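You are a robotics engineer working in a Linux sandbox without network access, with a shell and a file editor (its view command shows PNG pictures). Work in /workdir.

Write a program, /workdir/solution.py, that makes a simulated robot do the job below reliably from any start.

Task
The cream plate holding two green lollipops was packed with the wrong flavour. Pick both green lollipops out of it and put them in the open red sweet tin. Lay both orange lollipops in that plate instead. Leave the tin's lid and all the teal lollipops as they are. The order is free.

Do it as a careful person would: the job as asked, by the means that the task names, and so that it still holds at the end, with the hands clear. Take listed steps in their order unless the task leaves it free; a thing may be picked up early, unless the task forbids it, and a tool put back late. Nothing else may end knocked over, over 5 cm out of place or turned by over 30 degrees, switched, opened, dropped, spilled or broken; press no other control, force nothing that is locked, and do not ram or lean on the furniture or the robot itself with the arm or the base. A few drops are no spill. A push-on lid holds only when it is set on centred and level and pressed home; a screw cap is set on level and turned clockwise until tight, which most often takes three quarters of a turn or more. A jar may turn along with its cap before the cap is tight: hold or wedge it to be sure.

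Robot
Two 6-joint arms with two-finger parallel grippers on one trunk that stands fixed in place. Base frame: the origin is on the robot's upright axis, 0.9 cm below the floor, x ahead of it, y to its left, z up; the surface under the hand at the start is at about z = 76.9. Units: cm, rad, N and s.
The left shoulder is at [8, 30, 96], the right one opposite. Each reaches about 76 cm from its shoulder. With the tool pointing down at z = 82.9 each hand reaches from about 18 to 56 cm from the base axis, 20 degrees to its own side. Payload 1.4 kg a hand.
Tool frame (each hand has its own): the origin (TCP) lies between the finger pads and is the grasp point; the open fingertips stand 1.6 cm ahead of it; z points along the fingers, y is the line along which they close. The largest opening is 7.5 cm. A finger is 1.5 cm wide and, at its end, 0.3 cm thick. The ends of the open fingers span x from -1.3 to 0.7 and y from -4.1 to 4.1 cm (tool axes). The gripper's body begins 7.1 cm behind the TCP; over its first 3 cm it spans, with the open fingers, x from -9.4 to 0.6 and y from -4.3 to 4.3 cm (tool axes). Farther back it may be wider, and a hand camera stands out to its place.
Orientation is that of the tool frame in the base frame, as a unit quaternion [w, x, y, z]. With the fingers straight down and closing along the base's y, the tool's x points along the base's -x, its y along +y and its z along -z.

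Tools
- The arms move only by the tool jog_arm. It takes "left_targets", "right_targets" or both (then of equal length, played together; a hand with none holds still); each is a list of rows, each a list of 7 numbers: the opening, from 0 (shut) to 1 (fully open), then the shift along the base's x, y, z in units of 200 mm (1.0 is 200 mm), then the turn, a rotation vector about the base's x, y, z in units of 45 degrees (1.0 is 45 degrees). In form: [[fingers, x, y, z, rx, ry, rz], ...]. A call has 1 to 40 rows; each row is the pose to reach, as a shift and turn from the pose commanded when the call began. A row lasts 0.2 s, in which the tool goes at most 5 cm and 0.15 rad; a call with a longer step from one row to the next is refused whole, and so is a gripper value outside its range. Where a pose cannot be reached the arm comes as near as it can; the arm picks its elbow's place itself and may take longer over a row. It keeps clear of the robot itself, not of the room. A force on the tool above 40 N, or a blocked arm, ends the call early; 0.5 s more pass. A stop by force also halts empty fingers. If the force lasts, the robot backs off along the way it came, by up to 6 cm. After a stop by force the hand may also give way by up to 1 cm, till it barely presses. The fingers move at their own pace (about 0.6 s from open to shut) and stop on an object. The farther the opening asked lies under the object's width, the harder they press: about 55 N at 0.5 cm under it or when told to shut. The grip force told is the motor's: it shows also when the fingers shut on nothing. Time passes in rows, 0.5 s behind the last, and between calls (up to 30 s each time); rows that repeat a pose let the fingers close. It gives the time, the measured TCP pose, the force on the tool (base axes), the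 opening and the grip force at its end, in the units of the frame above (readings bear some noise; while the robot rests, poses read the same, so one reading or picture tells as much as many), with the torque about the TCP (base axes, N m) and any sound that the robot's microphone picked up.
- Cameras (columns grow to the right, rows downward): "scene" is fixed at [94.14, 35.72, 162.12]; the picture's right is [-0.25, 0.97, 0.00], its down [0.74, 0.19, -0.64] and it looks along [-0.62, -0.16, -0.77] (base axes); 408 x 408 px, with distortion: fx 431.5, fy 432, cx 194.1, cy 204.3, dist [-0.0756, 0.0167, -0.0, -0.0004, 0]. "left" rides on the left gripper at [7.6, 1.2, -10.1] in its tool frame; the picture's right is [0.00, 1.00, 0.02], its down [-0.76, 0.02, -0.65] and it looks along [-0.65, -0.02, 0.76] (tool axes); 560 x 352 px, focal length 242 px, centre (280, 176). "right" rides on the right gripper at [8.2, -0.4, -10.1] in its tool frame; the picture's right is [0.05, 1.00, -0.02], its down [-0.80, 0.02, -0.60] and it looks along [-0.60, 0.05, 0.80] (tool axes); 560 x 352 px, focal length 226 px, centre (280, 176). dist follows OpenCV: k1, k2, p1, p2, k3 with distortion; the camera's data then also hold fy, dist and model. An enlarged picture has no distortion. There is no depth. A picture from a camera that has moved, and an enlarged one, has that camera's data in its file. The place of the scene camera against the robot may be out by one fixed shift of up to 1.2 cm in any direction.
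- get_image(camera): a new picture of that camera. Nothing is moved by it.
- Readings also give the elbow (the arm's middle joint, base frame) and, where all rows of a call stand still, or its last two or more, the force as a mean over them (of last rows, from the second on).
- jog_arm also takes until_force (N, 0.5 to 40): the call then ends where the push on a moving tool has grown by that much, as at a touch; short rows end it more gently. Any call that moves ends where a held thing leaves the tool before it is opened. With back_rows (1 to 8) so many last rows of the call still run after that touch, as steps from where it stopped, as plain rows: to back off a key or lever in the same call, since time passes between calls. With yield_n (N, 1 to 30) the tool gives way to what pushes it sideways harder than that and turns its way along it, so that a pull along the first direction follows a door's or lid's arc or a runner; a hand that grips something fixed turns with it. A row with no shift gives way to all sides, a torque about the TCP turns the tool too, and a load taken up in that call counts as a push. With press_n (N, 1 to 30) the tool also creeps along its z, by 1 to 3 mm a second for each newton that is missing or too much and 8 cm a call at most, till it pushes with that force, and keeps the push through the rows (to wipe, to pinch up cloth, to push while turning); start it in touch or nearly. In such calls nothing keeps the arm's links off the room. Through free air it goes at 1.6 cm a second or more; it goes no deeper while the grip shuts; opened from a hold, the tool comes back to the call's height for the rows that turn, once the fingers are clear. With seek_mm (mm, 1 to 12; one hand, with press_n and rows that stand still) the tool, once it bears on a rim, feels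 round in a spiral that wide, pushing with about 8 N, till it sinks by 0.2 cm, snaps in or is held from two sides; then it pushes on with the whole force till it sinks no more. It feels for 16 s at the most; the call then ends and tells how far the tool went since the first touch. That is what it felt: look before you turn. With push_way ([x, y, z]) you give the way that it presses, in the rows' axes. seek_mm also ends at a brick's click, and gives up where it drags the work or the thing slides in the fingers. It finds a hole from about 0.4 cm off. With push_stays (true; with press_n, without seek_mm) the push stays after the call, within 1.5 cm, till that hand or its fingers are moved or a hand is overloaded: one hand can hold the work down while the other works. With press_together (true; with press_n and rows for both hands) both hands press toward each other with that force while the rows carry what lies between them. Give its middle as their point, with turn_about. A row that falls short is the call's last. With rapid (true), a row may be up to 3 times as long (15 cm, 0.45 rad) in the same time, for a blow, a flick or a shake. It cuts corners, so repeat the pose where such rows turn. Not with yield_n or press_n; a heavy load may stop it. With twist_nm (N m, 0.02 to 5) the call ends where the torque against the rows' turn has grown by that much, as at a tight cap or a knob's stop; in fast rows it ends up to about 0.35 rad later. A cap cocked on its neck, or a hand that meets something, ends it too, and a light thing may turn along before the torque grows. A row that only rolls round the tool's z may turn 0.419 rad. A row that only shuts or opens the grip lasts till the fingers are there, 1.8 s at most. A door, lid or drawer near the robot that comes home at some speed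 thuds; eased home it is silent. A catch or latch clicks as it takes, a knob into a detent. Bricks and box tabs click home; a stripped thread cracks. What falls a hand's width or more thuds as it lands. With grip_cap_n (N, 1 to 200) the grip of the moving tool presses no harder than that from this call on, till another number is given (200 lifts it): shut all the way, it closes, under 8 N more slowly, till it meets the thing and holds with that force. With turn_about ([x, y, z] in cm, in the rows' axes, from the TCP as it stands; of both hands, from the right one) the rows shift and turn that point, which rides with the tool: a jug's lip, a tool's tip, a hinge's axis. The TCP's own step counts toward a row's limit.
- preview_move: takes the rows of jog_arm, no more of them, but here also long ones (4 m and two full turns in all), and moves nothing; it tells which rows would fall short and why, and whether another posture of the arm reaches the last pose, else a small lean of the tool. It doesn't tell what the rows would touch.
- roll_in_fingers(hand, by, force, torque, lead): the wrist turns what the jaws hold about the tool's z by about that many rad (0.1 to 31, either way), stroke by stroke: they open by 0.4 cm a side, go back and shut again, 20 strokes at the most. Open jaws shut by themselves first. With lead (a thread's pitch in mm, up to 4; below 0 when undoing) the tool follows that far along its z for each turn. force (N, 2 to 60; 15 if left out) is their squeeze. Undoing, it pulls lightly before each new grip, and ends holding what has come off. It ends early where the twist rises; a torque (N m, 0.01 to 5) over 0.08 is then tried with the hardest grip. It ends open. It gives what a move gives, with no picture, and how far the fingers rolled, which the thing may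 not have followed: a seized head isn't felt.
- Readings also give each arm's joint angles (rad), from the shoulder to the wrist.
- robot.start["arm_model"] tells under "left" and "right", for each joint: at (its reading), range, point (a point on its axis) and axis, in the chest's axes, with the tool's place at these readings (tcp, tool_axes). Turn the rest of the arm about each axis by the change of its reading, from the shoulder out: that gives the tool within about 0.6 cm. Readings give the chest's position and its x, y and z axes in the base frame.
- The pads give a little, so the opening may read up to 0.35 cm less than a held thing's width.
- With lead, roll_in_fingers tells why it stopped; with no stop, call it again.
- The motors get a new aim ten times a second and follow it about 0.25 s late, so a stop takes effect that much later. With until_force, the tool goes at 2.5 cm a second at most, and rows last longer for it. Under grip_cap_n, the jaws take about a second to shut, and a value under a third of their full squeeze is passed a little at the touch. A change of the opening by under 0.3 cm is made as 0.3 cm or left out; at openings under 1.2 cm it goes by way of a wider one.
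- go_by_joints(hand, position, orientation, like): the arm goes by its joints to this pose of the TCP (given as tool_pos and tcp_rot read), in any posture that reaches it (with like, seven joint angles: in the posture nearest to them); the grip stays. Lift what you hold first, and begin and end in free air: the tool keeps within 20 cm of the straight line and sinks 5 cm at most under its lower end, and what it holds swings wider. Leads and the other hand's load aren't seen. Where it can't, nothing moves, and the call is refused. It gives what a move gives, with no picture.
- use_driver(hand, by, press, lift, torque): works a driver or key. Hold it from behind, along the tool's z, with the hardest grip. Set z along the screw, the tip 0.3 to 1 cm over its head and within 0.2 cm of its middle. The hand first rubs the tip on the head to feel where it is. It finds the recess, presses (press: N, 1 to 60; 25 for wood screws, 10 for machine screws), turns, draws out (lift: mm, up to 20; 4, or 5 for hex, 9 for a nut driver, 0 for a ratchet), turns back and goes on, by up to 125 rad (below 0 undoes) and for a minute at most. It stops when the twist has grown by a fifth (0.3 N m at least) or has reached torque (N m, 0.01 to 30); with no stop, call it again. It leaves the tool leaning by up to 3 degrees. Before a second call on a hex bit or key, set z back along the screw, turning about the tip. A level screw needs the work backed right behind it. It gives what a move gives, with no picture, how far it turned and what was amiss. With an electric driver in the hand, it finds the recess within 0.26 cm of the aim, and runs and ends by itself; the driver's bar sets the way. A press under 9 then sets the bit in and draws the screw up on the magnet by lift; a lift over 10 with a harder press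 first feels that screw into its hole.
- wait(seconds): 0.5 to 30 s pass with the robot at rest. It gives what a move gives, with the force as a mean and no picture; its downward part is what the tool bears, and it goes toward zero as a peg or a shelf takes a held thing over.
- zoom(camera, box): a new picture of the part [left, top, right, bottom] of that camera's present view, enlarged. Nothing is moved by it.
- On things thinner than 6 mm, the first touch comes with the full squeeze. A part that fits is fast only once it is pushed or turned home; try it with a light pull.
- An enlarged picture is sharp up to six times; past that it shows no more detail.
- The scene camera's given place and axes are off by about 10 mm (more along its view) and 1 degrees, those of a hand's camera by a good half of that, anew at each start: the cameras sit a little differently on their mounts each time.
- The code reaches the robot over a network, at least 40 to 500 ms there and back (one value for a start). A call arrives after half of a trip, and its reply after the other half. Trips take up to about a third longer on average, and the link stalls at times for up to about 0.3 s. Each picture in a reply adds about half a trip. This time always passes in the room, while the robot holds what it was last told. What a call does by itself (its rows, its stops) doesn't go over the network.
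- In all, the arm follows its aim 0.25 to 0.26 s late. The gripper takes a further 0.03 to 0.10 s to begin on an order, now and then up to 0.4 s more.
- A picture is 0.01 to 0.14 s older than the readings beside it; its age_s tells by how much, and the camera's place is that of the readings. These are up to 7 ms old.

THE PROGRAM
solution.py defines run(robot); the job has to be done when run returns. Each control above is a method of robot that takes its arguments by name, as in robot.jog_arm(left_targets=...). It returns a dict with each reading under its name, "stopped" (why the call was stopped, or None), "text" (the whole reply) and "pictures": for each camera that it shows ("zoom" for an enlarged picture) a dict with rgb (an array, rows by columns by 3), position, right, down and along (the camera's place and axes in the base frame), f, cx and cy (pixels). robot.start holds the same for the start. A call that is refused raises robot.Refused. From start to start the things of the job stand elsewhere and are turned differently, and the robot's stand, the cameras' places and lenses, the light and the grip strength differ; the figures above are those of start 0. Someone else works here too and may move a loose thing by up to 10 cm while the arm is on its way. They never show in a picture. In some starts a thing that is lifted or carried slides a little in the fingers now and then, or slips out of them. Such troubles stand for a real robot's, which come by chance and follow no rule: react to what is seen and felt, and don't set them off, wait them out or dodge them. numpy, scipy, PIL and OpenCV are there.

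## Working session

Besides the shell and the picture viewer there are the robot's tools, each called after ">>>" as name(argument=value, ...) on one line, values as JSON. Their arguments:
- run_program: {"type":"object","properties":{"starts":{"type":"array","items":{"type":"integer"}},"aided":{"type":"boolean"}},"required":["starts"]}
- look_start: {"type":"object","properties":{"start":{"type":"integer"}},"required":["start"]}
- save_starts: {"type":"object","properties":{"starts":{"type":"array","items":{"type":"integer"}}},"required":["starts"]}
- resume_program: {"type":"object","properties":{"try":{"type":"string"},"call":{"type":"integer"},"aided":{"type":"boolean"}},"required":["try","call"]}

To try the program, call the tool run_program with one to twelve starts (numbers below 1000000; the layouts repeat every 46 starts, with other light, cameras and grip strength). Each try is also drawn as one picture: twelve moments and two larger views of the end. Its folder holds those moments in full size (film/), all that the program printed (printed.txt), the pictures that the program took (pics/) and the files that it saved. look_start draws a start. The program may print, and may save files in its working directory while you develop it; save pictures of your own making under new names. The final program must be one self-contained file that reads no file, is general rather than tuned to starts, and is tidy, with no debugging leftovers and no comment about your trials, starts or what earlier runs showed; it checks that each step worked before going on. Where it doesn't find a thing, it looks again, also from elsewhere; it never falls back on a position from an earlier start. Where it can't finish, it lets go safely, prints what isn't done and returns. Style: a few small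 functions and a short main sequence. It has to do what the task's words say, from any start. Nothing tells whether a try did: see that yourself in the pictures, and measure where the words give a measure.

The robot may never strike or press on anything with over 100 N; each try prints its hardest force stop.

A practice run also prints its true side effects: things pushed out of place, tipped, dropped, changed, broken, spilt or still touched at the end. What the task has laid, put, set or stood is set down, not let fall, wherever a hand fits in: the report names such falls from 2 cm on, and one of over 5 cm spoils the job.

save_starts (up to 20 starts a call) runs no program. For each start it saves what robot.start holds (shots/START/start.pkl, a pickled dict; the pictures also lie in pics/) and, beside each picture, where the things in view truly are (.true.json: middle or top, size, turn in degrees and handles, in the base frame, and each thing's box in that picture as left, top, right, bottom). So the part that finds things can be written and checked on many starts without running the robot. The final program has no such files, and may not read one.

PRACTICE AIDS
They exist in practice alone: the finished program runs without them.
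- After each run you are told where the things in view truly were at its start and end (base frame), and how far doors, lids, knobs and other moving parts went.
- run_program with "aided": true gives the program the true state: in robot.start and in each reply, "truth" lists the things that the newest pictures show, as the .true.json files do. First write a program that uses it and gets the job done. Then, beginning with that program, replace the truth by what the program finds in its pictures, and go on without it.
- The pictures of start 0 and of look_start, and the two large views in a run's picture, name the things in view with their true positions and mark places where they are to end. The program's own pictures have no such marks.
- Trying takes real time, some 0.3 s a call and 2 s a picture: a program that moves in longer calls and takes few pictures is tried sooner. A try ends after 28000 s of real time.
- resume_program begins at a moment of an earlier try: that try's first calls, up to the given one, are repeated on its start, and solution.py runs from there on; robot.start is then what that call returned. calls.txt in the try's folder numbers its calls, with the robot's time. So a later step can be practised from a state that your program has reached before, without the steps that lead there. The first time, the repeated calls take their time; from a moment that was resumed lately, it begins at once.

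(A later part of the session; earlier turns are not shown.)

```bash
cd /workdir; cat -n dev/main.py | sed -n 1,400p
```

```text
     1	"""Moves the green lollipops from the plate into the tin and lays the orange ones in the plate.
     2	
     3	Lengths are in cm and angles in rad. A pose is (x, y, z, yaw, pitch, roll); a lollipop's yaw points
     4	from its wrapper to the end of its stick. Lollipops are taken by the stick.
     5	"""
     6	import cv2
     7	import numpy as np
     8	from scipy.spatial.transform import Rotation
     9	import sys; sys.path.insert(0, '/workdir/dev'); import dbg  #D
    10	
    11	UP = np.array([0.0, 0.0, 1.0])
    12	RNG = np.random.default_rng(0)
    13	
    14	# The robot. Points on the hand are in the tool frame.
    15	DOWN = np.diag([-1.0, 1.0, -1.0])
    16	SHOULDER = {"left": np.array([6.0, 30.0, 96.0]), "right": np.array([6.0, -30.0, 96.0])}
    17	UPPER_ARM, FOREARM, WRIST, STRETCHED = 26.4, 25.2, 7.4, 51.0
    18	TIP = np.array([0.1, 0.0, 1.6])
    19	TIP_TO_WRIST = np.array([-4.5, 0.0, -18.23])
    20	TIP_TO_CAMERA = np.array([8.0, 0.0, -11.6])
    21	WIDE = 7.5
    22	# Balls (x, y, z, radius) that cover the camera, the gripper's body and the fingers.
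    23	HULL = np.array([(8.3, 0, -10.2, 2.0), (4, 0, -11, 1.5)]
    24	                + [(x, y, -7.1, 0.8) for x in (-9.4, -4.4, 0.6) for y in (-4.5, 0, 4.5)]
    25	                + [(x * s, y * (0.8 + 2.8 * s), 1.6 - 8.7 * s, 0)
    26	                   for x in (-8, 0.7) for y in (-1, 1) for s in (0.35, 0.55, 0.75)])
    27	
    28	# The things. Places on a lollipop are counted from its middle toward the end of its stick.
    29	HEAD_AT, GRIP_AT, THICKNESS = -2.15, 2.7, 0.8
    30	PLATE_RADIUS, PLATE_HEIGHT = 12.0, 3.4
    31	TIN_RADIUS, TIN_HEIGHT = 7.3, 8.0
    32	PILE_HEIGHT, PILE_OFFSET = 4.4, 1.8
    33	# First and last hue in degrees, and the saturations between which a pixel comes to count.
    34	COLOURS = {"orange": (15, 42, 0.4, 0.7), "green": (66, 118, 0.25, 0.55),
    35	           "teal": (165, 215, 0.45, 0.7), "red": (-30, 17, 0.35, 0.6)}
    36	WORK_AREA = np.array([53.0, -3.0, 76.0])
    37	
    38	
    39	# ---------------------------------------------------------------- geometry
    40	
    41	def turn(order, *angles):
    42	    angles = np.stack(np.broadcast_arrays(*angles), -1).astype(float)
    43	    return Rotation.from_euler(order, angles.reshape(-1, len(order))).as_matrix().reshape(angles.shape[:-1] + (3, 3))
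    44	
    45	
    46	def heading(yaw):
    47	    return np.stack([np.cos(yaw), np.sin(yaw), np.zeros_like(yaw)], -1)
    48	
    49	
    50	def wrap(angle):
    51	    return (angle + np.pi) % (2 * np.pi) - np.pi
    52	
    53	
    54	def ramp(x, low, high):
    55	    return np.clip((x - low) / (high - low), 0, 1)
    56	
    57	
    58	def apart(a, b):
    59	    return np.linalg.norm(a[..., :2] - b[..., :2], axis=-1)
    60	
    61	
    62	def at_height(point, z):
    63	    return np.append(point[:2], z)
    64	
    65	
    66	def along(pose, distance):
    67	    return pose[..., :3] + distance * heading(pose[..., 3])
    68	
    69	
    70	def grid(middle, half_x, half_y, step):
    71	    x, y = np.meshgrid(np.arange(-half_x, half_x + step / 2, step), np.arange(-half_y, half_y + step / 2, step))
    72	    return middle[:3] + np.stack([x, y, 0 * x], -1)
    73	
    74	
    75	def hand_rotation(yaw, lean):
    76	    """The tool's axes over a stick of that yaw; a lean is (half turn, forward tilt, side tilt)."""
    77	    lean = np.asarray(lean)
    78	    return turn("ZXY", yaw + lean[..., 0], lean[..., 2], -lean[..., 1]) @ DOWN
    79	
    80	
    81	def posture(hand, tip, R):
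    82	    """Swing, pitch, side and roll angle and the wrist's radius of an arm with its fingertips there."""
    83	    wrist = tip + R @ TIP_TO_WRIST - SHOULDER[hand]
    84	    swing = np.arctan2(wrist[..., 1], wrist[..., 0])
    85	    M = turn("Z", -swing) @ R @ DOWN
    86	    return np.stack([swing, np.arctan2(M[..., 0, 2], M[..., 2, 2]), np.arcsin(np.clip(-M[..., 1, 2], -1, 1)),
    87	                     np.arctan2(M[..., 1, 0], M[..., 1, 1]), np.hypot(wrist[..., 0], wrist[..., 1])], -1)
    88	
    89	
    90	def farthest(hand, z, R, pitch):
    91	    """The largest radius of the wrist that the elbow and the wrist's pitch joint allow."""
    92	    height = z + (R @ TIP_TO_WRIST)[..., 2] - SHOULDER[hand][2] + WRIST * np.cos(pitch)
    93	    straight = np.sqrt(np.maximum(STRETCHED ** 2 - height ** 2, 0))
    94	    rise = np.minimum(0.15 - pitch, np.arcsin(np.clip(height / STRETCHED, -1, 1)))
    95	    bent = np.sqrt(np.maximum(UPPER_ARM ** 2 - (height - FOREARM * np.sin(rise)) ** 2, 0)) + FOREARM * np.cos(rise)
    96	    return 2.0 - WRIST * np.sin(pitch) + np.minimum(straight, bent)
    97	
    98	
    99	def spare_reach(hand, tip, R):
   100	    _, pitch, _, roll, radius = np.moveaxis(posture(hand, tip, R), -1, 0)
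   101	    return np.where((np.abs(roll) < 1.98) & (radius > 17), farthest(hand, tip[..., 2], R, pitch) - radius, -99.0)
   102	
   103	
   104	# ---------------------------------------------------------------- seeing
   105	
   106	class View:
   107	    """A picture with its camera. What is hidden or out of the picture reads as NaN."""
   108	
   109	    def __init__(self, picture, shift=0.0, hidden=None):
   110	        self.rgb = picture["rgb"][..., :3].astype(np.float32) / 255
   111	        if hidden is not None:
   112	            self.rgb[hidden] = np.nan
   113	        self.position = np.array(picture["position"], float) + shift
   114	        self.axes = np.array([picture["right"], picture["down"], picture["along"]], float)
   115	        self.focal = np.array([picture["f"], picture.get("fy", picture["f"])])
   116	        self.centre = np.array([picture["cx"], picture["cy"]]) - 0.5
   117	        self.dist = picture.get("dist", np.zeros(5))
   118	
   119	    def project(self, points):
   120	        local = (points - self.position) @ self.axes.T
   121	        xy = local[..., :2] / np.maximum(local[..., 2:], 1e-3)
   122	        r2 = np.minimum((xy ** 2).sum(-1, keepdims=True), 1.5)
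   123	        return xy * (1 + self.dist[0] * r2 + self.dist[1] * r2 ** 2) * self.focal + self.centre
   124	
   125	    def sample(self, points, image=None):
   126	        pixels = np.clip(self.project(points), -9, 9999).astype(np.float32)
   127	        return cv2.remap(self.rgb if image is None else image, pixels, None, cv2.INTER_LINEAR, borderValue=[np.nan] * 4)
   128	
   129	    def pixels_per_cm(self, point):
   130	        return self.focal[0] / np.linalg.norm(point[:3] - self.position)
   131	
   132	    def blurred(self, point, size):
   133	        return cv2.GaussianBlur(self.rgb, (0, 0), max(0.5, size * self.pixels_per_cm(point)))
   134	
   135	    def slide(self, points, z):
   136	        """Where the lines of sight to these points are at height z."""
   137	        rays = points - self.position
   138	        return self.position + rays * (z - self.position[2]) / rays[..., 2:]
   139	
   140	
   141	def likeness(rgb, colour):
   142	    first, last, pale, full = COLOURS[colour]
   143	    hue, saturation, value = cv2.split(cv2.cvtColor(np.nan_to_num(rgb), cv2.COLOR_RGB2HSV))
   144	    inside = (last - first) / 2 - np.abs((hue - (first + last) / 2 + 180) % 360 - 180)
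   145	    like = ramp(inside, -5, 2) * ramp(saturation, pale, full) * ramp(value, 0.05, 0.12)
   146	    return np.where(np.isnan(rgb[..., 0]), np.float32(np.nan), like)
   147	
   148	
   149	def placed(poses, points):
   150	    return poses[:, None, :3] + points @ turn("ZYX", *poses[:, 3:].T).transpose(0, 2, 1)
   151	
   152	
   153	def fit(view, score, guess, spread, rounds=20, tries=200):
   154	    """Cross-entropy search for the pose that scores best. Height is searched along the line of sight."""
   155	    ray = guess[:3] - view.position
   156	    axes = np.diag(np.array(spread, float))
   157	    axes[2, :2] = spread[2] * ray[:2] / min(ray[2], -0.3 * np.linalg.norm(ray))
   158	    mean, cov = np.zeros(6), np.eye(6)
   159	    for _ in range(rounds):
   160	        steps = RNG.multivariate_normal(mean, cov, tries)
   161	        scores = score(guess + steps @ axes) - 0.01 * (steps[:, [2, 4, 5]] ** 2).sum(1)
   162	        best = steps[np.argsort(-scores)[:tries // 10]]
   163	        cov = 0.5 * cov + 0.5 * (best - mean).T @ (best - mean) / len(best)
   164	        mean = best.mean(0)
   165	    pose = guess + mean @ axes
   166	    return score(pose[None])[0], pose
   167	
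   168	
   169	def lollipop_probes():
   170	    """Rows of eight points: inside and outside the wrapper, on and beside its print, on and beside the stick."""
   171	    s = np.linspace(-1, 1, 8)
   172	
   173	    def row(x, y):
   174	        return np.stack(np.broadcast_arrays(x, y, 0 * s), -1)
   175	
   176	    def outline(gap):
   177	        return [row(HEAD_AT + side * (3.2 + gap), 2.2 * s) for side in (-1, 1)] + \
   178	               [row(HEAD_AT + 2.7 * s, side * (2.72 + gap)) for side in (-1, 1)]
   179	
   180	    def marks(lines, radius):
   181	        return [row(x, width * s) for x, width in zip(lines, (2.3, 1.8, 1.6, 2.3))] + \
   182	               [row(radius * np.cos(2.75 * s + a) - 1.7, radius * np.sin(2.75 * s + a)) for a in (0, 0.4)]
   183	
   184	    points = np.concatenate(outline(-0.15) + outline(-0.9) + outline(0.15) + outline(0.7)
   185	                            + marks((-4.75, -3.5, -0.4, 0.5), 0.72) + marks((-4.25, -2.85, -0.8, 0.05), 1.05)
   186	                            + [row(3.2 + 1.8 * s, y) for y in (0, -0.33, 0.33)])
   187	    points[:, 2] = 0.4 * ramp(np.abs(points[:, 0] - HEAD_AT), 2.7, 1.2) * ramp(np.abs(points[:, 1]), 2.7, 1.2)
   188	    return points
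   189	
   190	
   191	def lollipop_score(view, colour, near):
   192	    rgb, probes = view.blurred(near, 0.09), lollipop_probes()
   193	    maps = np.dstack([likeness(rgb, colour), np.log(rgb.min(2) + 0.08)])
   194	
   195	    def score(poses):
   196	        like, light = np.moveaxis(view.sample(placed(poses, probes), maps).reshape(len(poses), -1, 8, 2), -1, 0)
   197	        wrapper = np.nan_to_num(like[:, :8] - like[:, 8:16], nan=0.2).mean((1, 2))
   198	        marks = np.nan_to_num(np.tanh((light[:, 16:22] - light[:, 22:28]) / 0.3) * like[:, 22:28]).mean((1, 2))
   199	        flanks = np.nan_to_num(np.tanh((light[:, 28:29] - light[:, 29:]) / 0.15)).mean(2)
   200	        return wrapper + 0.6 * marks + 0.2 * np.maximum(flanks.min(1), -0.6 * flanks.max(1))
   201	    return score
   202	
   203	
   204	def densest(like, ground):
   205	    """The middle of the strongest wrapper-sized patch in a map over a grid of 0.25 cm, or None."""
   206	    density = cv2.GaussianBlur(like, (0, 0), 6)
   207	    return ground[np.unravel_index(density.argmax(), density.shape)] if density.max() > 0.3 else None
   208	
   209	
   210	def find_lollipops(view, colour, near, reach, doubt):
   211	    """Poses of the lollipops of that colour round a place whose height is known to within doubt."""
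   212	    ground = grid(near, reach, reach, 0.25)
   213	    like = np.nan_to_num(likeness(view.sample(ground), colour))
   214	    score, found = lollipop_score(view, colour, near), []
   215	    for _ in range(4):
   216	        head = densest(like, ground)
   217	        if head is None:
   218	            break
   219	        spread = (1.2, 1.2, doubt, 0.4, 0.07, 0.07)
   220	        quality, pose = max((fit(view, score, np.r_[head - HEAD_AT * heading(yaw), yaw, 0, 0], spread)
   221	                             for yaw in np.arange(6) * np.pi / 3), key=lambda result: result[0])
   222	        dbg.fit(view, colour, quality, pose)  #D
   223	        if quality > 0.8 and all(apart(along(pose, HEAD_AT), along(other, HEAD_AT)) > 2 for other in found):
   224	            found.append(pose)
   225	        local = (view.slide(ground, pose[2]) - along(pose, HEAD_AT)) @ turn("Z", pose[3])
   226	        like[(np.abs(local[..., :2]) < (3.8, 3.2)).all(-1) | (apart(ground, head) < 1.5)] = 0
   227	    return found
   228	
   229	
   230	ROUND = heading(np.linspace(0, 2 * np.pi, 40, endpoint=False))
   231	
   232	
   233	def circle(view, foot, radius, z, gap):
   234	    """Points of a level circle, set off to the outside by gap as the camera sees it."""
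   235	    points = radius * ROUND + z * UP
   236	    outward = np.cross(points + foot[:3] - view.position, np.cross(UP, ROUND))
   237	    return points + gap * outward / np.linalg.norm(outward, axis=1, keepdims=True)
   238	
   239	
   240	def contrast(a, b):
   241	    return np.nan_to_num(np.tanh(np.abs(a - b).max(-1) / 0.4), nan=0.3).mean(1)
   242	
   243	
   244	def tin_score(view, foot):
   245	    """An edge all round the rim, and a red wall on the camera's side."""
   246	    rgb = view.blurred(foot, 0.06)
   247	    maps = np.dstack([likeness(rgb, "red"), np.log(rgb + 0.04)])
   248	    facing = ROUND @ (view.position - foot[:3]) > TIN_RADIUS
   249	    probes = np.concatenate([circle(view, foot, TIN_RADIUS, z, gap)
   250	                             for z in (TIN_HEIGHT, 0) for gap in (-0.15, 0.15, -0.9, 0.9)])
   251	
   252	    def score(poses):
   253	        seen = view.sample(placed(poses, probes), maps).reshape(len(poses), -1, len(ROUND), 4)
   254	        red = seen[..., 0][:, :, facing]
   255	        wall = np.nan_to_num(red[:, [1, 3, 4, 6]] - red[:, [0, 2, 5, 7]], nan=0.1).sum((1, 2))
   256	        return wall / (4 * max(facing.sum(), 8)) + contrast(seen[:, 0, :, 1:], seen[:, 1, :, 1:])
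   257	    return score
   258	
   259	
   260	def plate_score(view, foot):
   261	    """An edge all round the rim, and a dish that is lighter than what lies round it."""
   262	    maps = np.log(view.blurred(foot, 0.08) + 0.04)
   263	    probes = np.concatenate([circle(view, foot, PLATE_RADIUS, PLATE_HEIGHT, gap) for gap in (-0.2, 0.2, 0.8, 2)]
   264	                            + [7.5 * ROUND + 1.8 * UP])
   265	
   266	    def score(poses):
   267	        seen = view.sample(placed(poses, probes), maps).reshape(len(poses), -1, len(ROUND), 3)
   268	        light = seen[..., :2].mean(-1)
   269	        dish = np.nan_to_num(np.tanh((light[:, [0, 4, 4]] - light[:, 1:4]) / 0.4), nan=0.2).mean((1, 2))
   270	        return dish + contrast(seen[:, 0], seen[:, 1])
   271	    return score
   272	
   273	
   274	def find_vessel(view, name, near, reach, doubt, least=0.95):
   275	    """The middle of the foot of the plate or the tin within reach (x, y) of a place, or None."""
   276	    scorer = plate_score if name == "plate" else tin_score
   277	    seeds = np.pad(grid(near, *reach, 1.0).reshape(-1, 3), ((0, 0), (0, 3)))
   278	    scores, results = scorer(view, near)(seeds), []
   279	    spread = np.array([1, 1, doubt, 0, doubt / 30, doubt / 30])
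   280	    while len(results) < 4 and np.isfinite(scores).any():
   281	        seed = seeds[scores.argmax()]
   282	        scores[apart(seeds, seed) < 3] = -np.inf
   283	        results.append(fit(view, scorer(view, seed), seed, spread, 14))
   284	    pose = max(results, key=lambda result: result[0])[1]
   285	    quality, pose = fit(view, scorer(view, pose), pose, spread / 2, 14)
   286	    dbg.fit(view, name, quality, pose)  #D
   287	    return pose[:3] if quality > least else None
   288	
   289	
   290	def off_tin(view, tin, points):
   291	    """How far from the middle of the tin's opening the lines of sight to these points pass."""
   292	    return apart(view.slide(points, tin[2] + TIN_HEIGHT), tin)
   293	
   294	
   295	def find_pile_yaw(view, tin):
   296	    """The way the sticks in the tin point: away from the side where the teal wrappers are heaped."""
   297	    points = grid(tin + 4 * UP, 7, 7, 0.25)
   298	    points = points[(off_tin(view, tin, points) < 7) & (apart(points, tin) < 7)]
   299	    teal = np.nan_to_num(likeness(view.sample(points[None]), "teal"))[0]
   300	    yaws = np.radians(np.arange(0, 360, 5))
   301	    heaps = ramp(apart(points, tin - PILE_OFFSET * heading(yaws)[:, None]), 4.3, 3.3)
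   302	    heaps -= heaps.mean(1, keepdims=True)
   303	    return yaws[np.argmax(heaps @ teal / (np.linalg.norm(heaps, axis=1) + 1e-6))]
   304	
   305	
   306	def finger_mask(view):
   307	    grey = cv2.GaussianBlur(view.rgb.mean(2), (0, 0), 0.7)
   308	    dark = grey < 0.6 * np.percentile(grey[100:220, 140:420], 70)
   309	    dark[:95] = False
   310	    labels = cv2.connectedComponents(dark.astype(np.uint8))[1]
   311	    return dark & np.isin(labels, labels[-1])
   312	
   313	
   314	def camera_error(view, fingers, tip, R):
   315	    """How far, in the tool frame, a hand's camera sits from its given place, judged by the open fingertips."""
   316	    rows, columns = np.nonzero(fingers)
   317	    rays = []
   318	    for side in (-1, 1):
   319	        finger = np.abs(columns - view.project(tip)[0] - 65 * side) < 65
   320	        if not finger.any():
   321	            return np.zeros(3)
   322	        top = rows[finger].min()
   323	        pixel = np.array([columns[finger & (rows < top + 3)].mean(), top])
   324	        rays.append(np.append((pixel - view.centre) / view.focal, 1) @ view.axes @ R)
   325	    lengths = np.linalg.lstsq(np.transpose(rays) * [-1, 1], [0, WIDE + 0.3, 0], rcond=None)[0]
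   326	    error = [0.5, 0, 0] - lengths @ rays / 2 - (view.position - tip) @ R
   327	    dbg.say('camera error', error)  #D
   328	    return error if np.linalg.norm(error) < 4 else np.zeros(3)
   329	
   330	
   331	# ---------------------------------------------------------------- moving
   332	
   333	class Arm:
   334	    """One arm, moved by its fingertips: aim and aim_R are what it was told, tip and R what it reads."""
   335	
   336	    def __init__(self, robot, hand):
   337	        self.robot, self.hand, self.gap = robot, hand, WIDE
   338	        self.home = np.array([27.0, 28.0 if hand == "left" else -28.0, 100.0])
   339	        self.read(robot.start)
   340	        self.aim, self.aim_R = self.tip, self.R
   341	        self.camera_error, self.masks = np.zeros(3), {}
   342	
   343	    def read(self, reply):
   344	        self.R = Rotation.from_quat(np.roll(reply[self.hand + "_tcp_rot"], -1)).as_matrix()
   345	        self.tip = reply[self.hand + "_tool_pos"] + self.R @ TIP
   346	        self.opening = reply[self.hand + "_opening"]
   347	        self.push = reply[self.hand + "_wrist_force"][2]
   348	
   349	    def play(self, tips, Rs):
   350	        start = self.aim - self.aim_R @ TIP
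   351	        rows = [[self.gap / WIDE, *((tip - R @ TIP - start) / 20).tolist(),
   352	                 *(Rotation.from_matrix(R @ self.aim_R.T).as_rotvec() / (np.pi / 4)).tolist()]
   353	                for tip, R in zip(tips, Rs)]
   354	        reply = self.robot.jog_arm(**{self.hand + "_targets": rows})
   355	        self.read(reply)
   356	        done = not reply["stopped"] and "out of reach" not in reply["text"]
   357	        if not done: dbg.stopped(reply)  #D
   358	        self.aim, self.aim_R = (tips[-1], Rs[-1]) if done else (self.tip, self.R)
   359	        return done
   360	
   361	    def move(self, tip, R=None, step=3.5):
   362	        """Goes there with the arm's angles changing evenly, or as near as the arm reaches."""
   363	        first = posture(self.hand, self.aim, self.aim_R)
   364	        last = posture(self.hand, tip, self.aim_R if R is None else R)
   365	        swing, pitch, side, roll, radius = np.linspace(first, last, 400).T
   366	        Rs = turn("ZYX", swing, pitch, side) @ turn("Z", roll) @ DOWN
   367	        z = np.linspace(self.aim[2], tip[2], len(Rs))
   368	        beyond = np.maximum(0, radius - farthest(self.hand, z, Rs, pitch))
   369	        radius -= beyond - np.linspace(beyond[0], 0, len(Rs))
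   370	        tips = SHOULDER[self.hand] + radius[:, None] * heading(swing) - Rs @ TIP_TO_WRIST
   371	        tips[:, 2] = z
   372	        effort = np.cumsum(np.maximum(np.linalg.norm(np.diff(tips, axis=0), axis=1) / step,
   373	                                      np.abs(last - first)[:4].sum() / len(Rs) / 0.13) + 1e-6)
   374	        rows = 1 + np.searchsorted(effort, np.linspace(0, effort[-1], int(effort[-1]) + 2)[1:])
   375	        return all(self.play(tips[rows[i:i + 20]], Rs[rows[i:i + 20]]) for i in range(0, len(rows), 20))
   376	
   377	    def travel(self, tip, R, height):
   378	        """Goes there by way of a safe height."""
   379	        if self.aim[2] < height:
   380	            self.move(at_height(self.aim, height))
   381	        self.move(at_height(tip, max(tip[2], height)), R)
   382	        if tip[2] < height:
   383	            self.move(tip, R)
   384	
   385	    def lower(self, tip, depth):
   386	        """Steps down on that point until it touches or is so far below it. Tells whether it touched."""
   387	        pushes = []
   388	        dbg.trace(self, tip, True)  #D
   389	        for _ in range(30):
   390	            error = tip - self.tip
   391	            drop = min(depth - error[2], 0.5 if error[2] > -2 else 1.0)
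   392	            if drop < 0.1:
   393	                break
   394	            moved = self.move(self.aim + np.append(0.7 * np.clip(error[:2], -0.7, 0.7), -max(drop, 0.25)))
   395	            dbg.trace(self, tip)  #D
   396	            if not moved or (len(pushes) > 1 and self.push > np.median(pushes) + 3):
   397	                return True
   398	            pushes.append(self.push)
   399	        return False
   400	
```

```bash
cd /workdir; cat -n dev/main.py | sed -n 400,800p; cat dev/dbg.py; cat dev/build.sh; ls dev runs
```

```text
   400	
   401	    def grip(self, gap):
   402	        self.gap = gap
   403	        self.play([self.aim] * 2, [self.aim_R] * 2)
   404	
   405	    def holds(self):
   406	        return self.opening > 0.06
   407	
   408	    def park(self):
   409	        if self.gap != WIDE or np.linalg.norm(self.aim - self.home) > 1:
   410	            self.travel(self.home, DOWN, self.home[2] - 7)
   411	            self.grip(WIDE)
   412	
   413	    def look(self):
   414	        picture = self.robot.get_image(camera=self.hand)["pictures"][self.hand]
   415	        return View(picture, self.R @ self.camera_error, self.masks.get(self.gap))
   416	
   417	    def calibrate(self):
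   418	        """Looks at its own fingers against the far wall, to learn where the camera sits and what they hide."""
   419	        self.travel(self.home + [20, 0, 12], hand_rotation(0, (0, 1.15, 0)), self.home[2] - 7)
   420	        for gap in (0, WIDE):
   421	            self.grip(gap)
   422	            view = self.look()
   423	            fingers = finger_mask(view)
   424	            self.masks[gap] = cv2.dilate(fingers.astype(np.uint8), np.ones((7, 7))) > 0
   425	        self.camera_error = camera_error(view, fingers, self.tip, self.R)
   426	        self.park()
   427	
   428	
   429	def vantage(point, R, distance, height):
   430	    """Where the fingertips are when the hand's camera sees the point from that distance, clear of the fingers."""
   431	    tip = point[:3] - R @ (TIP_TO_CAMERA + distance * np.array([-0.42, 0, 0.91]))
   432	    return at_height(tip, max(tip[2], point[2] + height))
   433	
   434	
   435	# ---------------------------------------------------------------- planning
   436	
   437	LEANS = np.radians([(half_turn, tilt, side) for half_turn in (0, 180) for tilt in (0, 10, 18, 25, 30, 35, 40, 45)
   438	                    for side in (-45, -38, -30, -20, -10, 0, 10, 20, 30, 38, 45)])
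   439	LEAN_COST = (LEANS[:, 1] / 0.5) ** 2 + (LEANS[:, 2] / 0.4) ** 2 + (np.hypot(LEANS[:, 1], LEANS[:, 2]) / 0.62) ** 6
   440	# The cost of setting a lollipop down under another lean than it was taken with, which leaves it aslant.
   441	LEAN_CHANGE = np.abs(LEANS[:, None] - LEANS)
   442	SLANT_COST = ((LEAN_CHANGE / (1, 0.17, 0.24)) ** 2).sum(-1) + 100 * (LEAN_CHANGE > (0, 0.27, 0.36)).any(-1)
   443	IMPOSSIBLE = 60
   444	
   445	
   446	def grip_point(pose):
   447	    return along(pose, GRIP_AT) - THICKNESS / 2 * UP
   448	
   449	
   450	def clearance(world, tip, R):
   451	    """The least distance of the hand from the table, the plate and the tin."""
   452	    points = tip[:, None] + (HULL[:, :3] - TIP) @ R.transpose(0, 2, 1)
   453	    z, r = points[..., 2] - world.plate[2], apart(points, world.plate)
   454	    plate = np.maximum(r - PLATE_RADIUS, z - np.interp(r, (5.5, 8, PLATE_RADIUS), (0.4, 2.1, PLATE_HEIGHT)))
   455	    tin = np.maximum(np.abs(apart(points, world.tin) - TIN_RADIUS), z - TIN_HEIGHT)
   456	    return (np.minimum(z, np.minimum(plate, tin)) - HULL[:, 3]).min(-1)
   457	
   458	
   459	def reach_costs(world, hand, poses):
   460	    """[pose, lean]: the cost of having the hand at a lollipop's stick, and of lifting it out from there."""
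   461	    R = hand_rotation(poses[:, 3, None], LEANS)
   462	    tip = np.broadcast_to(grip_point(poses)[:, None], R.shape[:-1])
   463	    lift = np.where(apart(tip, world.tin) < TIN_RADIUS, 5.5, 1.5)[..., None]
   464	    spare = np.minimum(spare_reach(hand, tip, R), spare_reach(hand, tip + lift * UP, R))
   465	    cost, within = np.full(spare.shape, 100.0), spare > 0
   466	    room = clearance(world, tip[within], R[within])
   467	    cost[within] = 0.15 * np.maximum(0, 2.5 - spare[within]) ** 2 + 1.5 * np.maximum(0, 1.5 - room) ** 2 + 100 * (room < -0.3)
   468	    return cost
   469	
   470	
   471	def spot_costs(world, hand, spots):
   472	    """[spot, lean]: the cost of setting down there. A spot is (x, y, z, yaw, its own cost)."""
   473	    return reach_costs(world, hand, spots) + spots[:, 4, None] + 0.1 * LEAN_COST
   474	
   475	
   476	def carry_costs(world, poses, spots):
   477	    """[pose, hand, lean]: the cost of taking a lollipop with that hand and lean to the best of the spots."""
   478	    return np.stack([reach_costs(world, hand, poses) + LEAN_COST + (SLANT_COST + spot_costs(world, hand, spots).min(0)).min(1)
   479	                     for hand in SHOULDER], 1)
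   480	
   481	
   482	def tin_spots(world):
   483	    """Level on top of the pile, wrapper on wrappers."""
   484	    yaws = np.radians(np.arange(0, 360, 10))
   485	    off = np.abs(wrap(yaws - world.pile_yaw))
   486	    height = PILE_HEIGHT + THICKNESS * (max(0, 2 - len(world.green)) + 0.5)
   487	    heads = world.tin + height * UP - PILE_OFFSET * (0.6 * heading(world.pile_yaw) + 0.4 * heading(yaws))
   488	    return np.column_stack([heads - HEAD_AT * heading(yaws), yaws, np.minimum((off / 0.5) ** 2 + (off / 0.7) ** 6, 40)])
   489	
   490	
   491	def plate_spots(world):
   492	    """On the plate's floor, to one side of its middle and clear of what lies there."""
   493	    sides, yaws = (values.ravel() for values in np.meshgrid((-2.8, 0, 2.8), np.radians(np.arange(0, 360, 15))))
   494	    spots = np.column_stack([world.plate + UP + heading(yaws) + sides[:, None] * heading(yaws + np.pi / 2), yaws])
   495	    cost = 2.0 * (sides == 0)
   496	    for other in world.laid:
   497	        for here, size in ((HEAD_AT, 3.1), (2.5, 1.6), (4.8, 0.8)):
   498	            for there, other_size in ((HEAD_AT, 3.1), (2.5, 0.5), (4.8, 0.5)):
   499	                cost += 0.4 * np.maximum(0, size + other_size - apart(along(spots, here), along(other, there))) ** 2
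   500	    return np.column_stack([spots, np.minimum(cost, 10)])
   501	
   502	
   503	def table_spots(world, goal):
   504	    """On the free table, from where a new grip takes the lollipop on to the goal."""
   505	    spots = np.array([np.append(place, yaw) for place in world.free for yaw in np.radians(np.arange(0, 360, 30))])
   506	    return np.column_stack([spots, 2.5 + carry_costs(world, spots, goal).min((1, 2))])
   507	
   508	
   509	def spots_for(world, colour, place):
   510	    goal = tin_spots(world) if colour == "green" else plate_spots(world)
   511	    return table_spots(world, goal) if place == "table" else goal
   512	
   513	
   514	def plan_pick(world, colour, pose, last=None):
   515	    """The best (hand, lean, place) for carrying that lollipop, or None. It keeps to the last plan if that is nearly as good."""
   516	    plans = {}
   517	    for place in ("tin" if colour == "green" else "plate", "table"):
   518	        if place != "table" or (min(plans.values()) > 4 and len(world.free)):
   519	            costs = carry_costs(world, pose[None], spots_for(world, colour, place))[0]
   520	            plans.update({(hand, lean, place): cost for hand, row in zip(SHOULDER, costs) for lean, cost in enumerate(row)})
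   521	    best = min(plans, key=lambda plan: plans[plan] - 1.5 * (plan == last))
   522	    if best != last: dbg.say('plan', colour, pose[:4], best, np.degrees(LEANS[best[1]]), 'cost %.1f' % plans[best])  #D
   523	    return best if plans[best] < IMPOSSIBLE else None
   524	
   525	
   526	def plan_put(world, hand, lean, spots):
   527	    """The best of the spots for a lollipop held with that lean, and the hand's rotation there."""
   528	    costs = spot_costs(world, hand, spots) + SLANT_COST[lean]
   529	    spot, lean = np.unravel_index(costs.argmin(), costs.shape)
   530	    dbg.put = "yaw %.0f lean %s cost %.1f" % (np.degrees(spots[spot, 3]), np.degrees(LEANS[lean]), costs.min())  #D
   531	    return spots[spot], hand_rotation(spots[spot, 3], LEANS[lean])
   532	
   533	
   534	# ---------------------------------------------------------------- surveying
   535	
   536	class World:
   537	    """What is known of the table: green and orange are still to be moved, laid are the oranges in the plate."""
   538	
   539	    def __init__(self):
   540	        self.plate = self.tin = self.pile_yaw = None
   541	        self.green, self.orange, self.laid, self.free = [], [], [], []
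   542	        self.scene_error, self.tinned = np.zeros(3), 0
   543	
   544	    def shift(self, error):
   545	        """Moves everything to agree with what a hand's camera has seen from close by."""
   546	        self.scene_error[:2] += error[:2]
   547	        for point in [self.plate, self.tin] + self.green + self.orange + self.laid + self.free:
   548	            point[:3] += error
   549	
   550	    def in_plate(self, pose):
   551	        return apart(along(pose, HEAD_AT), self.plate) < 9
   552	
   553	    def jobs(self):
   554	        if self.plate is None or self.tin is None:
   555	            return []
   556	        oranges = [] if any(map(self.in_plate, self.green)) else self.orange
   557	        return [("green", pose) for pose in self.green] + [("orange", pose) for pose in oranges]
   558	
   559	    def undone(self):
   560	        checks = (("the plate was not found", self.plate is None), ("the tin was not found", self.tin is None),
   561	                  ("not both green lollipops are in the tin", self.green or self.tinned < 2),
   562	                  ("not both orange lollipops are in the plate", len(self.laid) < 2))
   563	        return [words for words, failed in checks if failed]
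   564	
   565	
   566	def close_up(robot, camera, shift, view, point):
   567	    """An enlarged picture of the 22 cm round a point."""
   568	    size, half = np.array(view.rgb.shape[1::-1]), 11 * view.pixels_per_cm(point)
   569	    middle = np.clip(view.project(point[:3]), 0, size)
   570	    box = np.clip([middle - half, middle + half], 0, size).astype(int).ravel().tolist()
   571	    return View(robot.zoom(camera=camera, box=box)["pictures"]["zoom"], shift)
   572	
   573	
   574	def free_places(view, world):
   575	    """Places on the table, well in view, with room to lay a lollipop down."""
   576	    places = grid(np.array([47, 3, world.plate[2] + THICKNESS / 2]), 9, 39, 6).reshape(-1, 3)
   577	    rgb = view.sample(places[:, None] + np.concatenate([radius * ROUND for radius in (2, 4, 6, 8)]))
   578	    taken = sum(likeness(rgb, colour) > 0.7 for colour in ("red", "orange", "green")) + np.isnan(rgb[..., 0])
   579	    return list(places[(taken.mean(1) < 0.02) & (apart(places, world.plate) > PLATE_RADIUS + 7)
   580	                       & (apart(places, world.tin) > TIN_RADIUS + 8) & (off_tin(view, world.tin, places) > TIN_RADIUS + 5)])
   581	
   582	
   583	def look_over(robot, camera, world):
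   584	    """Brings the world up to date from one camera's view of the table."""
   585	    shift, doubt = (world.scene_error.copy(), 0.2) if camera == "scene" else (0.0, 1.0)
   586	    view = View(robot.get_image(camera=camera)["pictures"][camera], shift)
   587	    area = WORK_AREA + shift
   588	    for name in ("plate", "tin"):
   589	        foot = find_vessel(view, name, area, (22, 56), doubt)
   590	        if foot is not None:
   591	            setattr(world, name, foot)
   592	    if world.plate is None or world.tin is None:
   593	        return
   594	    if world.pile_yaw is None:
   595	        world.pile_yaw = find_pile_yaw(close_up(robot, camera, shift, view, world.tin + 4 * UP), world.tin)
   596	    ground = grid(at_height(area, world.plate[2] + THICKNESS), 29, 60, 0.25)
   597	    found = {"green": [], "orange": []}
   598	    for colour, poses in found.items():
   599	        like = np.nan_to_num(likeness(view.sample(ground), colour)) * (off_tin(view, world.tin, ground) > TIN_RADIUS)
   600	        while len(poses) < 2 and (head := densest(like, ground)) is not None:
   601	            for pose in find_lollipops(close_up(robot, camera, shift, view, head), colour, head, 8, doubt):
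   602	                if off_tin(view, world.tin, along(pose, HEAD_AT)) > TIN_RADIUS and \
   603	                        all(apart(along(pose, HEAD_AT), along(other, HEAD_AT)) > 2 for other in poses):
   604	                    poses.append(pose)
   605	            like[apart(ground, head) < 7] = 0
   606	    world.green, world.free = found["green"], free_places(view, world)
   607	    world.laid = [pose for pose in found["orange"] if world.in_plate(pose)]
   608	    world.orange = [pose for pose in found["orange"] if not world.in_plate(pose)]
   609	    dbg.world(camera, world)  #D
   610	
   611	
   612	def survey(robot, arms, world):
   613	    """Looks over the table with the hands out of the way; where something is missing, with the hands' cameras too."""
   614	    for arm in arms.values():
   615	        arm.park()
   616	    look_over(robot, "scene", world)
   617	    for arm, ahead in [(arm, ahead) for ahead in (0, 16) for arm in arms.values()]:
   618	        if world.jobs() or not world.undone():
   619	            break
   620	        arm.move(arm.home * [1, 0.6, 1] + [ahead, 0, 0])
   621	        look_over(robot, arm.hand, world)
   622	        arm.park()
   623	
   624	
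   625	# ---------------------------------------------------------------- carrying
   626	
   627	def sight(arm, world, colour, pose):
   628	    """That lollipop as the hand's camera sees it now, or None."""
   629	    seen = find_lollipops(arm.look(), colour, pose, 13, 2.0)
   630	    seen = [other for other in seen if apart(other, world.tin) > TIN_RADIUS and (colour == "green" or not world.in_plate(other))]
   631	    return min(seen, key=lambda other: apart(other, pose), default=None)
   632	
   633	
   634	def approach(arms, world, colour, pose):
   635	    """Brings a hand over the lollipop, looking and planning anew until both agree. Gives the plan and the pose."""
   636	    plan, close = plan_pick(world, colour, pose), False
   637	    for _ in range(6):
   638	        if plan is None:
   639	            break
   640	        arm, R = arms[plan[0]], hand_rotation(pose[3], LEANS[plan[1]])
   641	        low_finger = WIDE / 2 * abs(R[2, 1])
   642	        if close:
   643	            arm.move(vantage(pose, R, 17, 3 + low_finger), R)
   644	        else:
   645	            for other in arms.values():
   646	                if other is not arm:
   647	                    other.park()
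   648	            arm.travel(vantage(pose, R, 24, 9 + low_finger), R, world.plate[2] + 15)
   649	        seen = sight(arm, world, colour, pose)
   650	        if seen is None:
   651	            break
   652	        error = seen[:3] - pose[:3]
   653	        dbg.say('  seen', 'close' if close else 'far', error, np.degrees([wrap(seen[3] - pose[3]), *seen[4:]]).round())  #D
   654	        if not close and world.in_plate(pose):
   655	            pose = pose.copy()
   656	            world.shift(error)
   657	        last, plan = plan, plan_pick(world, colour, seen, plan)
   658	        steady = plan == last and abs(wrap(seen[3] - pose[3])) < 0.3
   659	        if steady and close and np.linalg.norm(error) < 2:
   660	            return plan, seen
   661	        pose, close = seen, steady and (not close or np.linalg.norm(error) < 4)
   662	    return None, None
   663	
   664	
   665	def take(arm, pose, lean):
   666	    """Pinches the stick with the fingertips on the surface and lifts it. Gives the wrapper's middle in the hand, or None."""
   667	    R = hand_rotation(pose[3], LEANS[lean])
   668	    point, arm.gap = grip_point(pose), 2.6
   669	    low_finger = arm.gap / 2 * abs(R[2, 1])
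   670	    arm.move(point + (3.5 + low_finger) * UP, R)
   671	    arm.lower(point + low_finger * UP, 1.0)
   672	    arm.gap = 0
   673	    arm.move(arm.aim - (0.2 + low_finger) * UP)
   674	    arm.grip(0)
   675	    dbg.say('  shut', (arm.tip - point) @ turn('Z', pose[3]), 'F', arm.push, dbg.flush())  #D
   676	    stick = heading(pose[3])
   677	    head = ((along(pose, HEAD_AT) - arm.tip) @ stick * stick + THICKNESS / 2 * UP) @ arm.R
   678	    arm.move(point + 4 * UP, step=2)
   679	    dbg.say('  lifted', arm.opening, dbg.held(arm, head))  #D
   680	    return head if arm.holds() else None
   681	
   682	
   683	def aim_at(arm, world, colour, lean, place):
   684	    """Finds the tin or the plate again with the camera of the hand that carries. Tells whether it did."""
   685	    for distance in (30, 38, 25):
   686	        _, R = plan_put(world, arm.hand, lean, spots_for(world, colour, place))
   687	        foot = getattr(world, place)
   688	        arm.travel(vantage(foot + 3 * UP, R, distance, 11), R, world.plate[2] + 15)
   689	        seen = find_vessel(arm.look(), place, foot, (13, 13), 1.5)
   690	        if seen is not None:
   691	            dbg.say('  aim', place, seen - foot)  #D
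   692	            world.shift(seen - foot)
   693	            return True
   694	    return False
   695	
   696	
   697	def set_down(arm, world, spot, R, head):
   698	    """Lays the lollipop on that spot and lets go. Tells whether it was still in the hand by then."""
   699	    in_tin = apart(spot, world.tin) < TIN_RADIUS
   700	    tip = along(spot, HEAD_AT) - R @ head
   701	    arm.travel(at_height(tip, world.plate[2] + (11 if in_tin else 6)), R, world.plate[2] + 13)
   702	    if in_tin:
   703	        seen = find_vessel(arm.look(), "tin", world.tin, (1, 1), 0.8, least=0.55)
   704	        if seen is None:
   705	            return False
   706	        dbg.say('  again', seen - world.tin)  #D
   707	        tip += seen - world.tin
   708	    if not arm.holds():
   709	        return False
   710	    tip[2] = max(tip[2], grip_point(spot)[2]) if not in_tin else tip[2]
   711	    dbg.say('  over', dbg.put, dbg.held(arm, head))  #D
   712	    if arm.lower(tip, -0.25 if in_tin else 6):
   713	        arm.move(arm.aim + 0.5 * UP)
   714	    dbg.say('  down', arm.tip - tip, arm.opening, dbg.flush(), dbg.held(arm, head))  #D
   715	    held = arm.holds()
   716	    arm.grip(1.6)
   717	    arm.move(at_height(arm.aim, world.plate[2] + 12), step=2)
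   718	    return held
   719	
   720	
   721	def carry(arms, world, colour, pose):
   722	    """Takes one lollipop to where it belongs, or to the table for a better grip. Tells whether that worked."""
   723	    plan, pose = approach(arms, world, colour, pose)
   724	    if plan is None:
   725	        return False
   726	    hand, lean, place = plan
   727	    arm, pose = arms[hand], pose.copy()
   728	    head = take(arm, pose, lean)
   729	    if head is None:
   730	        return False
   731	    if place == "table" or aim_at(arm, world, colour, lean, place):
   732	        if set_down(arm, world, *plan_put(world, hand, lean, spots_for(world, colour, place)), head):
   733	            world.tinned += place == "tin"
   734	            return True
   735	    if arm.gap == 0 and arm.holds():
   736	        set_down(arm, world, pose, hand_rotation(pose[3], LEANS[lean]), head)
   737	    return False
   738	
   739	
   740	def run(robot):
   741	    robot = dbg.start(robot)  #D
   742	    arms, world, misses = {hand: Arm(robot, hand) for hand in SHOULDER}, World(), 0
   743	    for arm in arms.values():
   744	        arm.calibrate()
   745	    survey(robot, arms, world)
   746	    for _ in range(16):
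   747	        jobs = world.jobs()
   748	        if not jobs or misses > 5:
   749	            break
   750	        misses = 0 if carry(arms, world, *jobs[misses % len(jobs)]) else misses + 1
   751	        if misses: dbg.say('MISS', misses)  #D
   752	        survey(robot, arms, world)
   753	    print("Not done: " + "; ".join(world.undone()) + "." if world.undone() else "Done.")
   754	    dbg.end()  #D
import numpy as np, cv2, pickle
np.set_printoptions(precision=2,suppress=True,linewidth=200)
S=dict(truth=None,t=0,fits=[],trace=[],robot=None); put=None
class Proxy:
    def __init__(s,r): s._r=r; s.start=r.start; s.Refused=r.Refused
    def __getattr__(s,n):
        f=getattr(s._r,n)
        def call(**k):
            r=f(**k); S['t']=r.get('t',S['t'])
            if r.get('truth') and r.get('pictures'): S['truth']=r['truth']
            if r.get('sound'): say('SOUND',r['sound'])
            return r
        return call
def start(r):
    S.update(truth=None,t=0,fits=[],trace=[],aided='truth' in r.start,log=open('log.txt','w')); S['robot']=Proxy(r); return S['robot']
def say(*a):
    if S.get('log'): print('%5.0f'%S['t'],*a,file=S['log'],flush=True)
    else: print(*a)
def stopped(r): say('STOPPED',[l for l in r['text'].split('\n') if not l.startswith(('left_','right_','chest','t:','right joints','left joints'))])
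def fit(view,name,q,pose):
    from scipy.spatial.transform import Rotation as Ro
    im=(np.nan_to_num(view.rgb,nan=.5)*255).astype(np.uint8).copy(); R=Ro.from_euler('ZYX',pose[3:]).as_matrix()
    if name in('plate','tin'):
        r,z=(12,3.4) if name=='plate' else (7.3,8); a=np.linspace(0,6.28,40); P=np.c_[r*np.cos(a),r*np.sin(a),z+0*a]
    else: P=np.array([(-5.35,-2.72,0),(-5.35,2.72,0),(1.05,2.72,0),(1.05,-2.72,0),(5.35,0,0),(2.7,0,0)])
    for u in view.project(pose[:3]+P@R.T): cv2.circle(im,tuple(int(round(x)) for x in np.clip(u,-99,9999)),3,(255,0,255),-1)
    k=min(264/im.shape[1],166/im.shape[0]); im=cv2.resize(im,None,fx=k,fy=k,interpolation=cv2.INTER_AREA); o=np.zeros((166,264,3),np.uint8); o[:im.shape[0],:im.shape[1]]=im[:166,:264,::-1]
    cv2.putText(o,'%.0f %s %.2f'%(S['t'],name,q),(2,12),0,0.45,(0,255,255),1); S['fits'].append((S['t'],name,q,o,view.rgb.shape))
def trace(arm,tip,first=False):
    if first: S['trace']=[]
    S['trace'].append('%.1f/%.1f/%.1f'%(arm.tip[2]-tip[2],np.hypot(*(arm.tip-tip)[:2]),arm.push))
def flush(): return ' '.join(S['trace'][-7:])
def held(arm,head):
    if not S['aided']: return ''
    S['robot'].get_image(camera=arm.hand); L=[t for t in S['truth'] if t['name']=='lollipop']
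    if not L: return 'none'
    hd=lambda t:np.array(t['centre'])-2.15*np.array([np.cos(np.radians(t['yaw'])),np.sin(np.radians(t['yaw'])),0])
    p=arm.tip+arm.R@head; t=min(L,key=lambda t:np.linalg.norm(hd(t)-p)); T=[x for x in S['truth'] if x['name']=='sweet tin']
    s=f"| true-head {hd(t)-p} yaw {t['yaw']} tilt {t['tilt']}"
    if T and np.hypot(*(hd(t)-T[0]['centre'])[:2])<7: s+=f" in tin {hd(t)-T[0]['centre']+[0,0,4]}"
    return s
def world(camera,w):
    f=lambda L:[(*np.round(p[:3],1).tolist(),round(np.degrees(p[3]))%360) for p in L]
    say('WORLD',camera,'plate',w.plate,'tin',w.tin,round(np.degrees(w.pile_yaw)),'g',f(w.green),'o',f(w.orange),'laid',f(w.laid),'free',len(w.free))
def end():
    L=[f[3] for f in S['fits']]
    pickle.dump([(t,n,q,cv2.imencode('.jpg',o)[1],sh) for t,n,q,o,sh in S['fits']],open('fits.pkl','wb'))
    print('t',S['t'])
#!/bin/bash
# build.sh debug|final
cd /workdir
if [ "$1" = final ]; then grep -v '  #D$' dev/main.py > solution.py; else cp dev/main.py solution.py; fi
python3 -m py_compile solution.py && wc -l solution.py
dev:
__pycache__
boxfit.py
build.sh
cal.py
col.py
core.py
data.py
dbg.py
kin.py
lib.py
logsheet.py
m.png
m0.png
m1.png
m2.png
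m_plate.png
m_tin.png
main.py
mont.py
mont2.py
plantest.py
reach.py
rect.py
sheet.py
t1.py
t2.py
t3.py
t4.py
t5.py
t6.py
t7.py
t8.py
t9.py
truth.py
vis.py

runs:
003_start8
004_start8
005_start13
006_start26
007_start26
008_start0
008_start3
009_start14
009_start3
009_start30
009_start34
010_start14
010_start30
011_start14
011_start30
011_start34
011_start6
```

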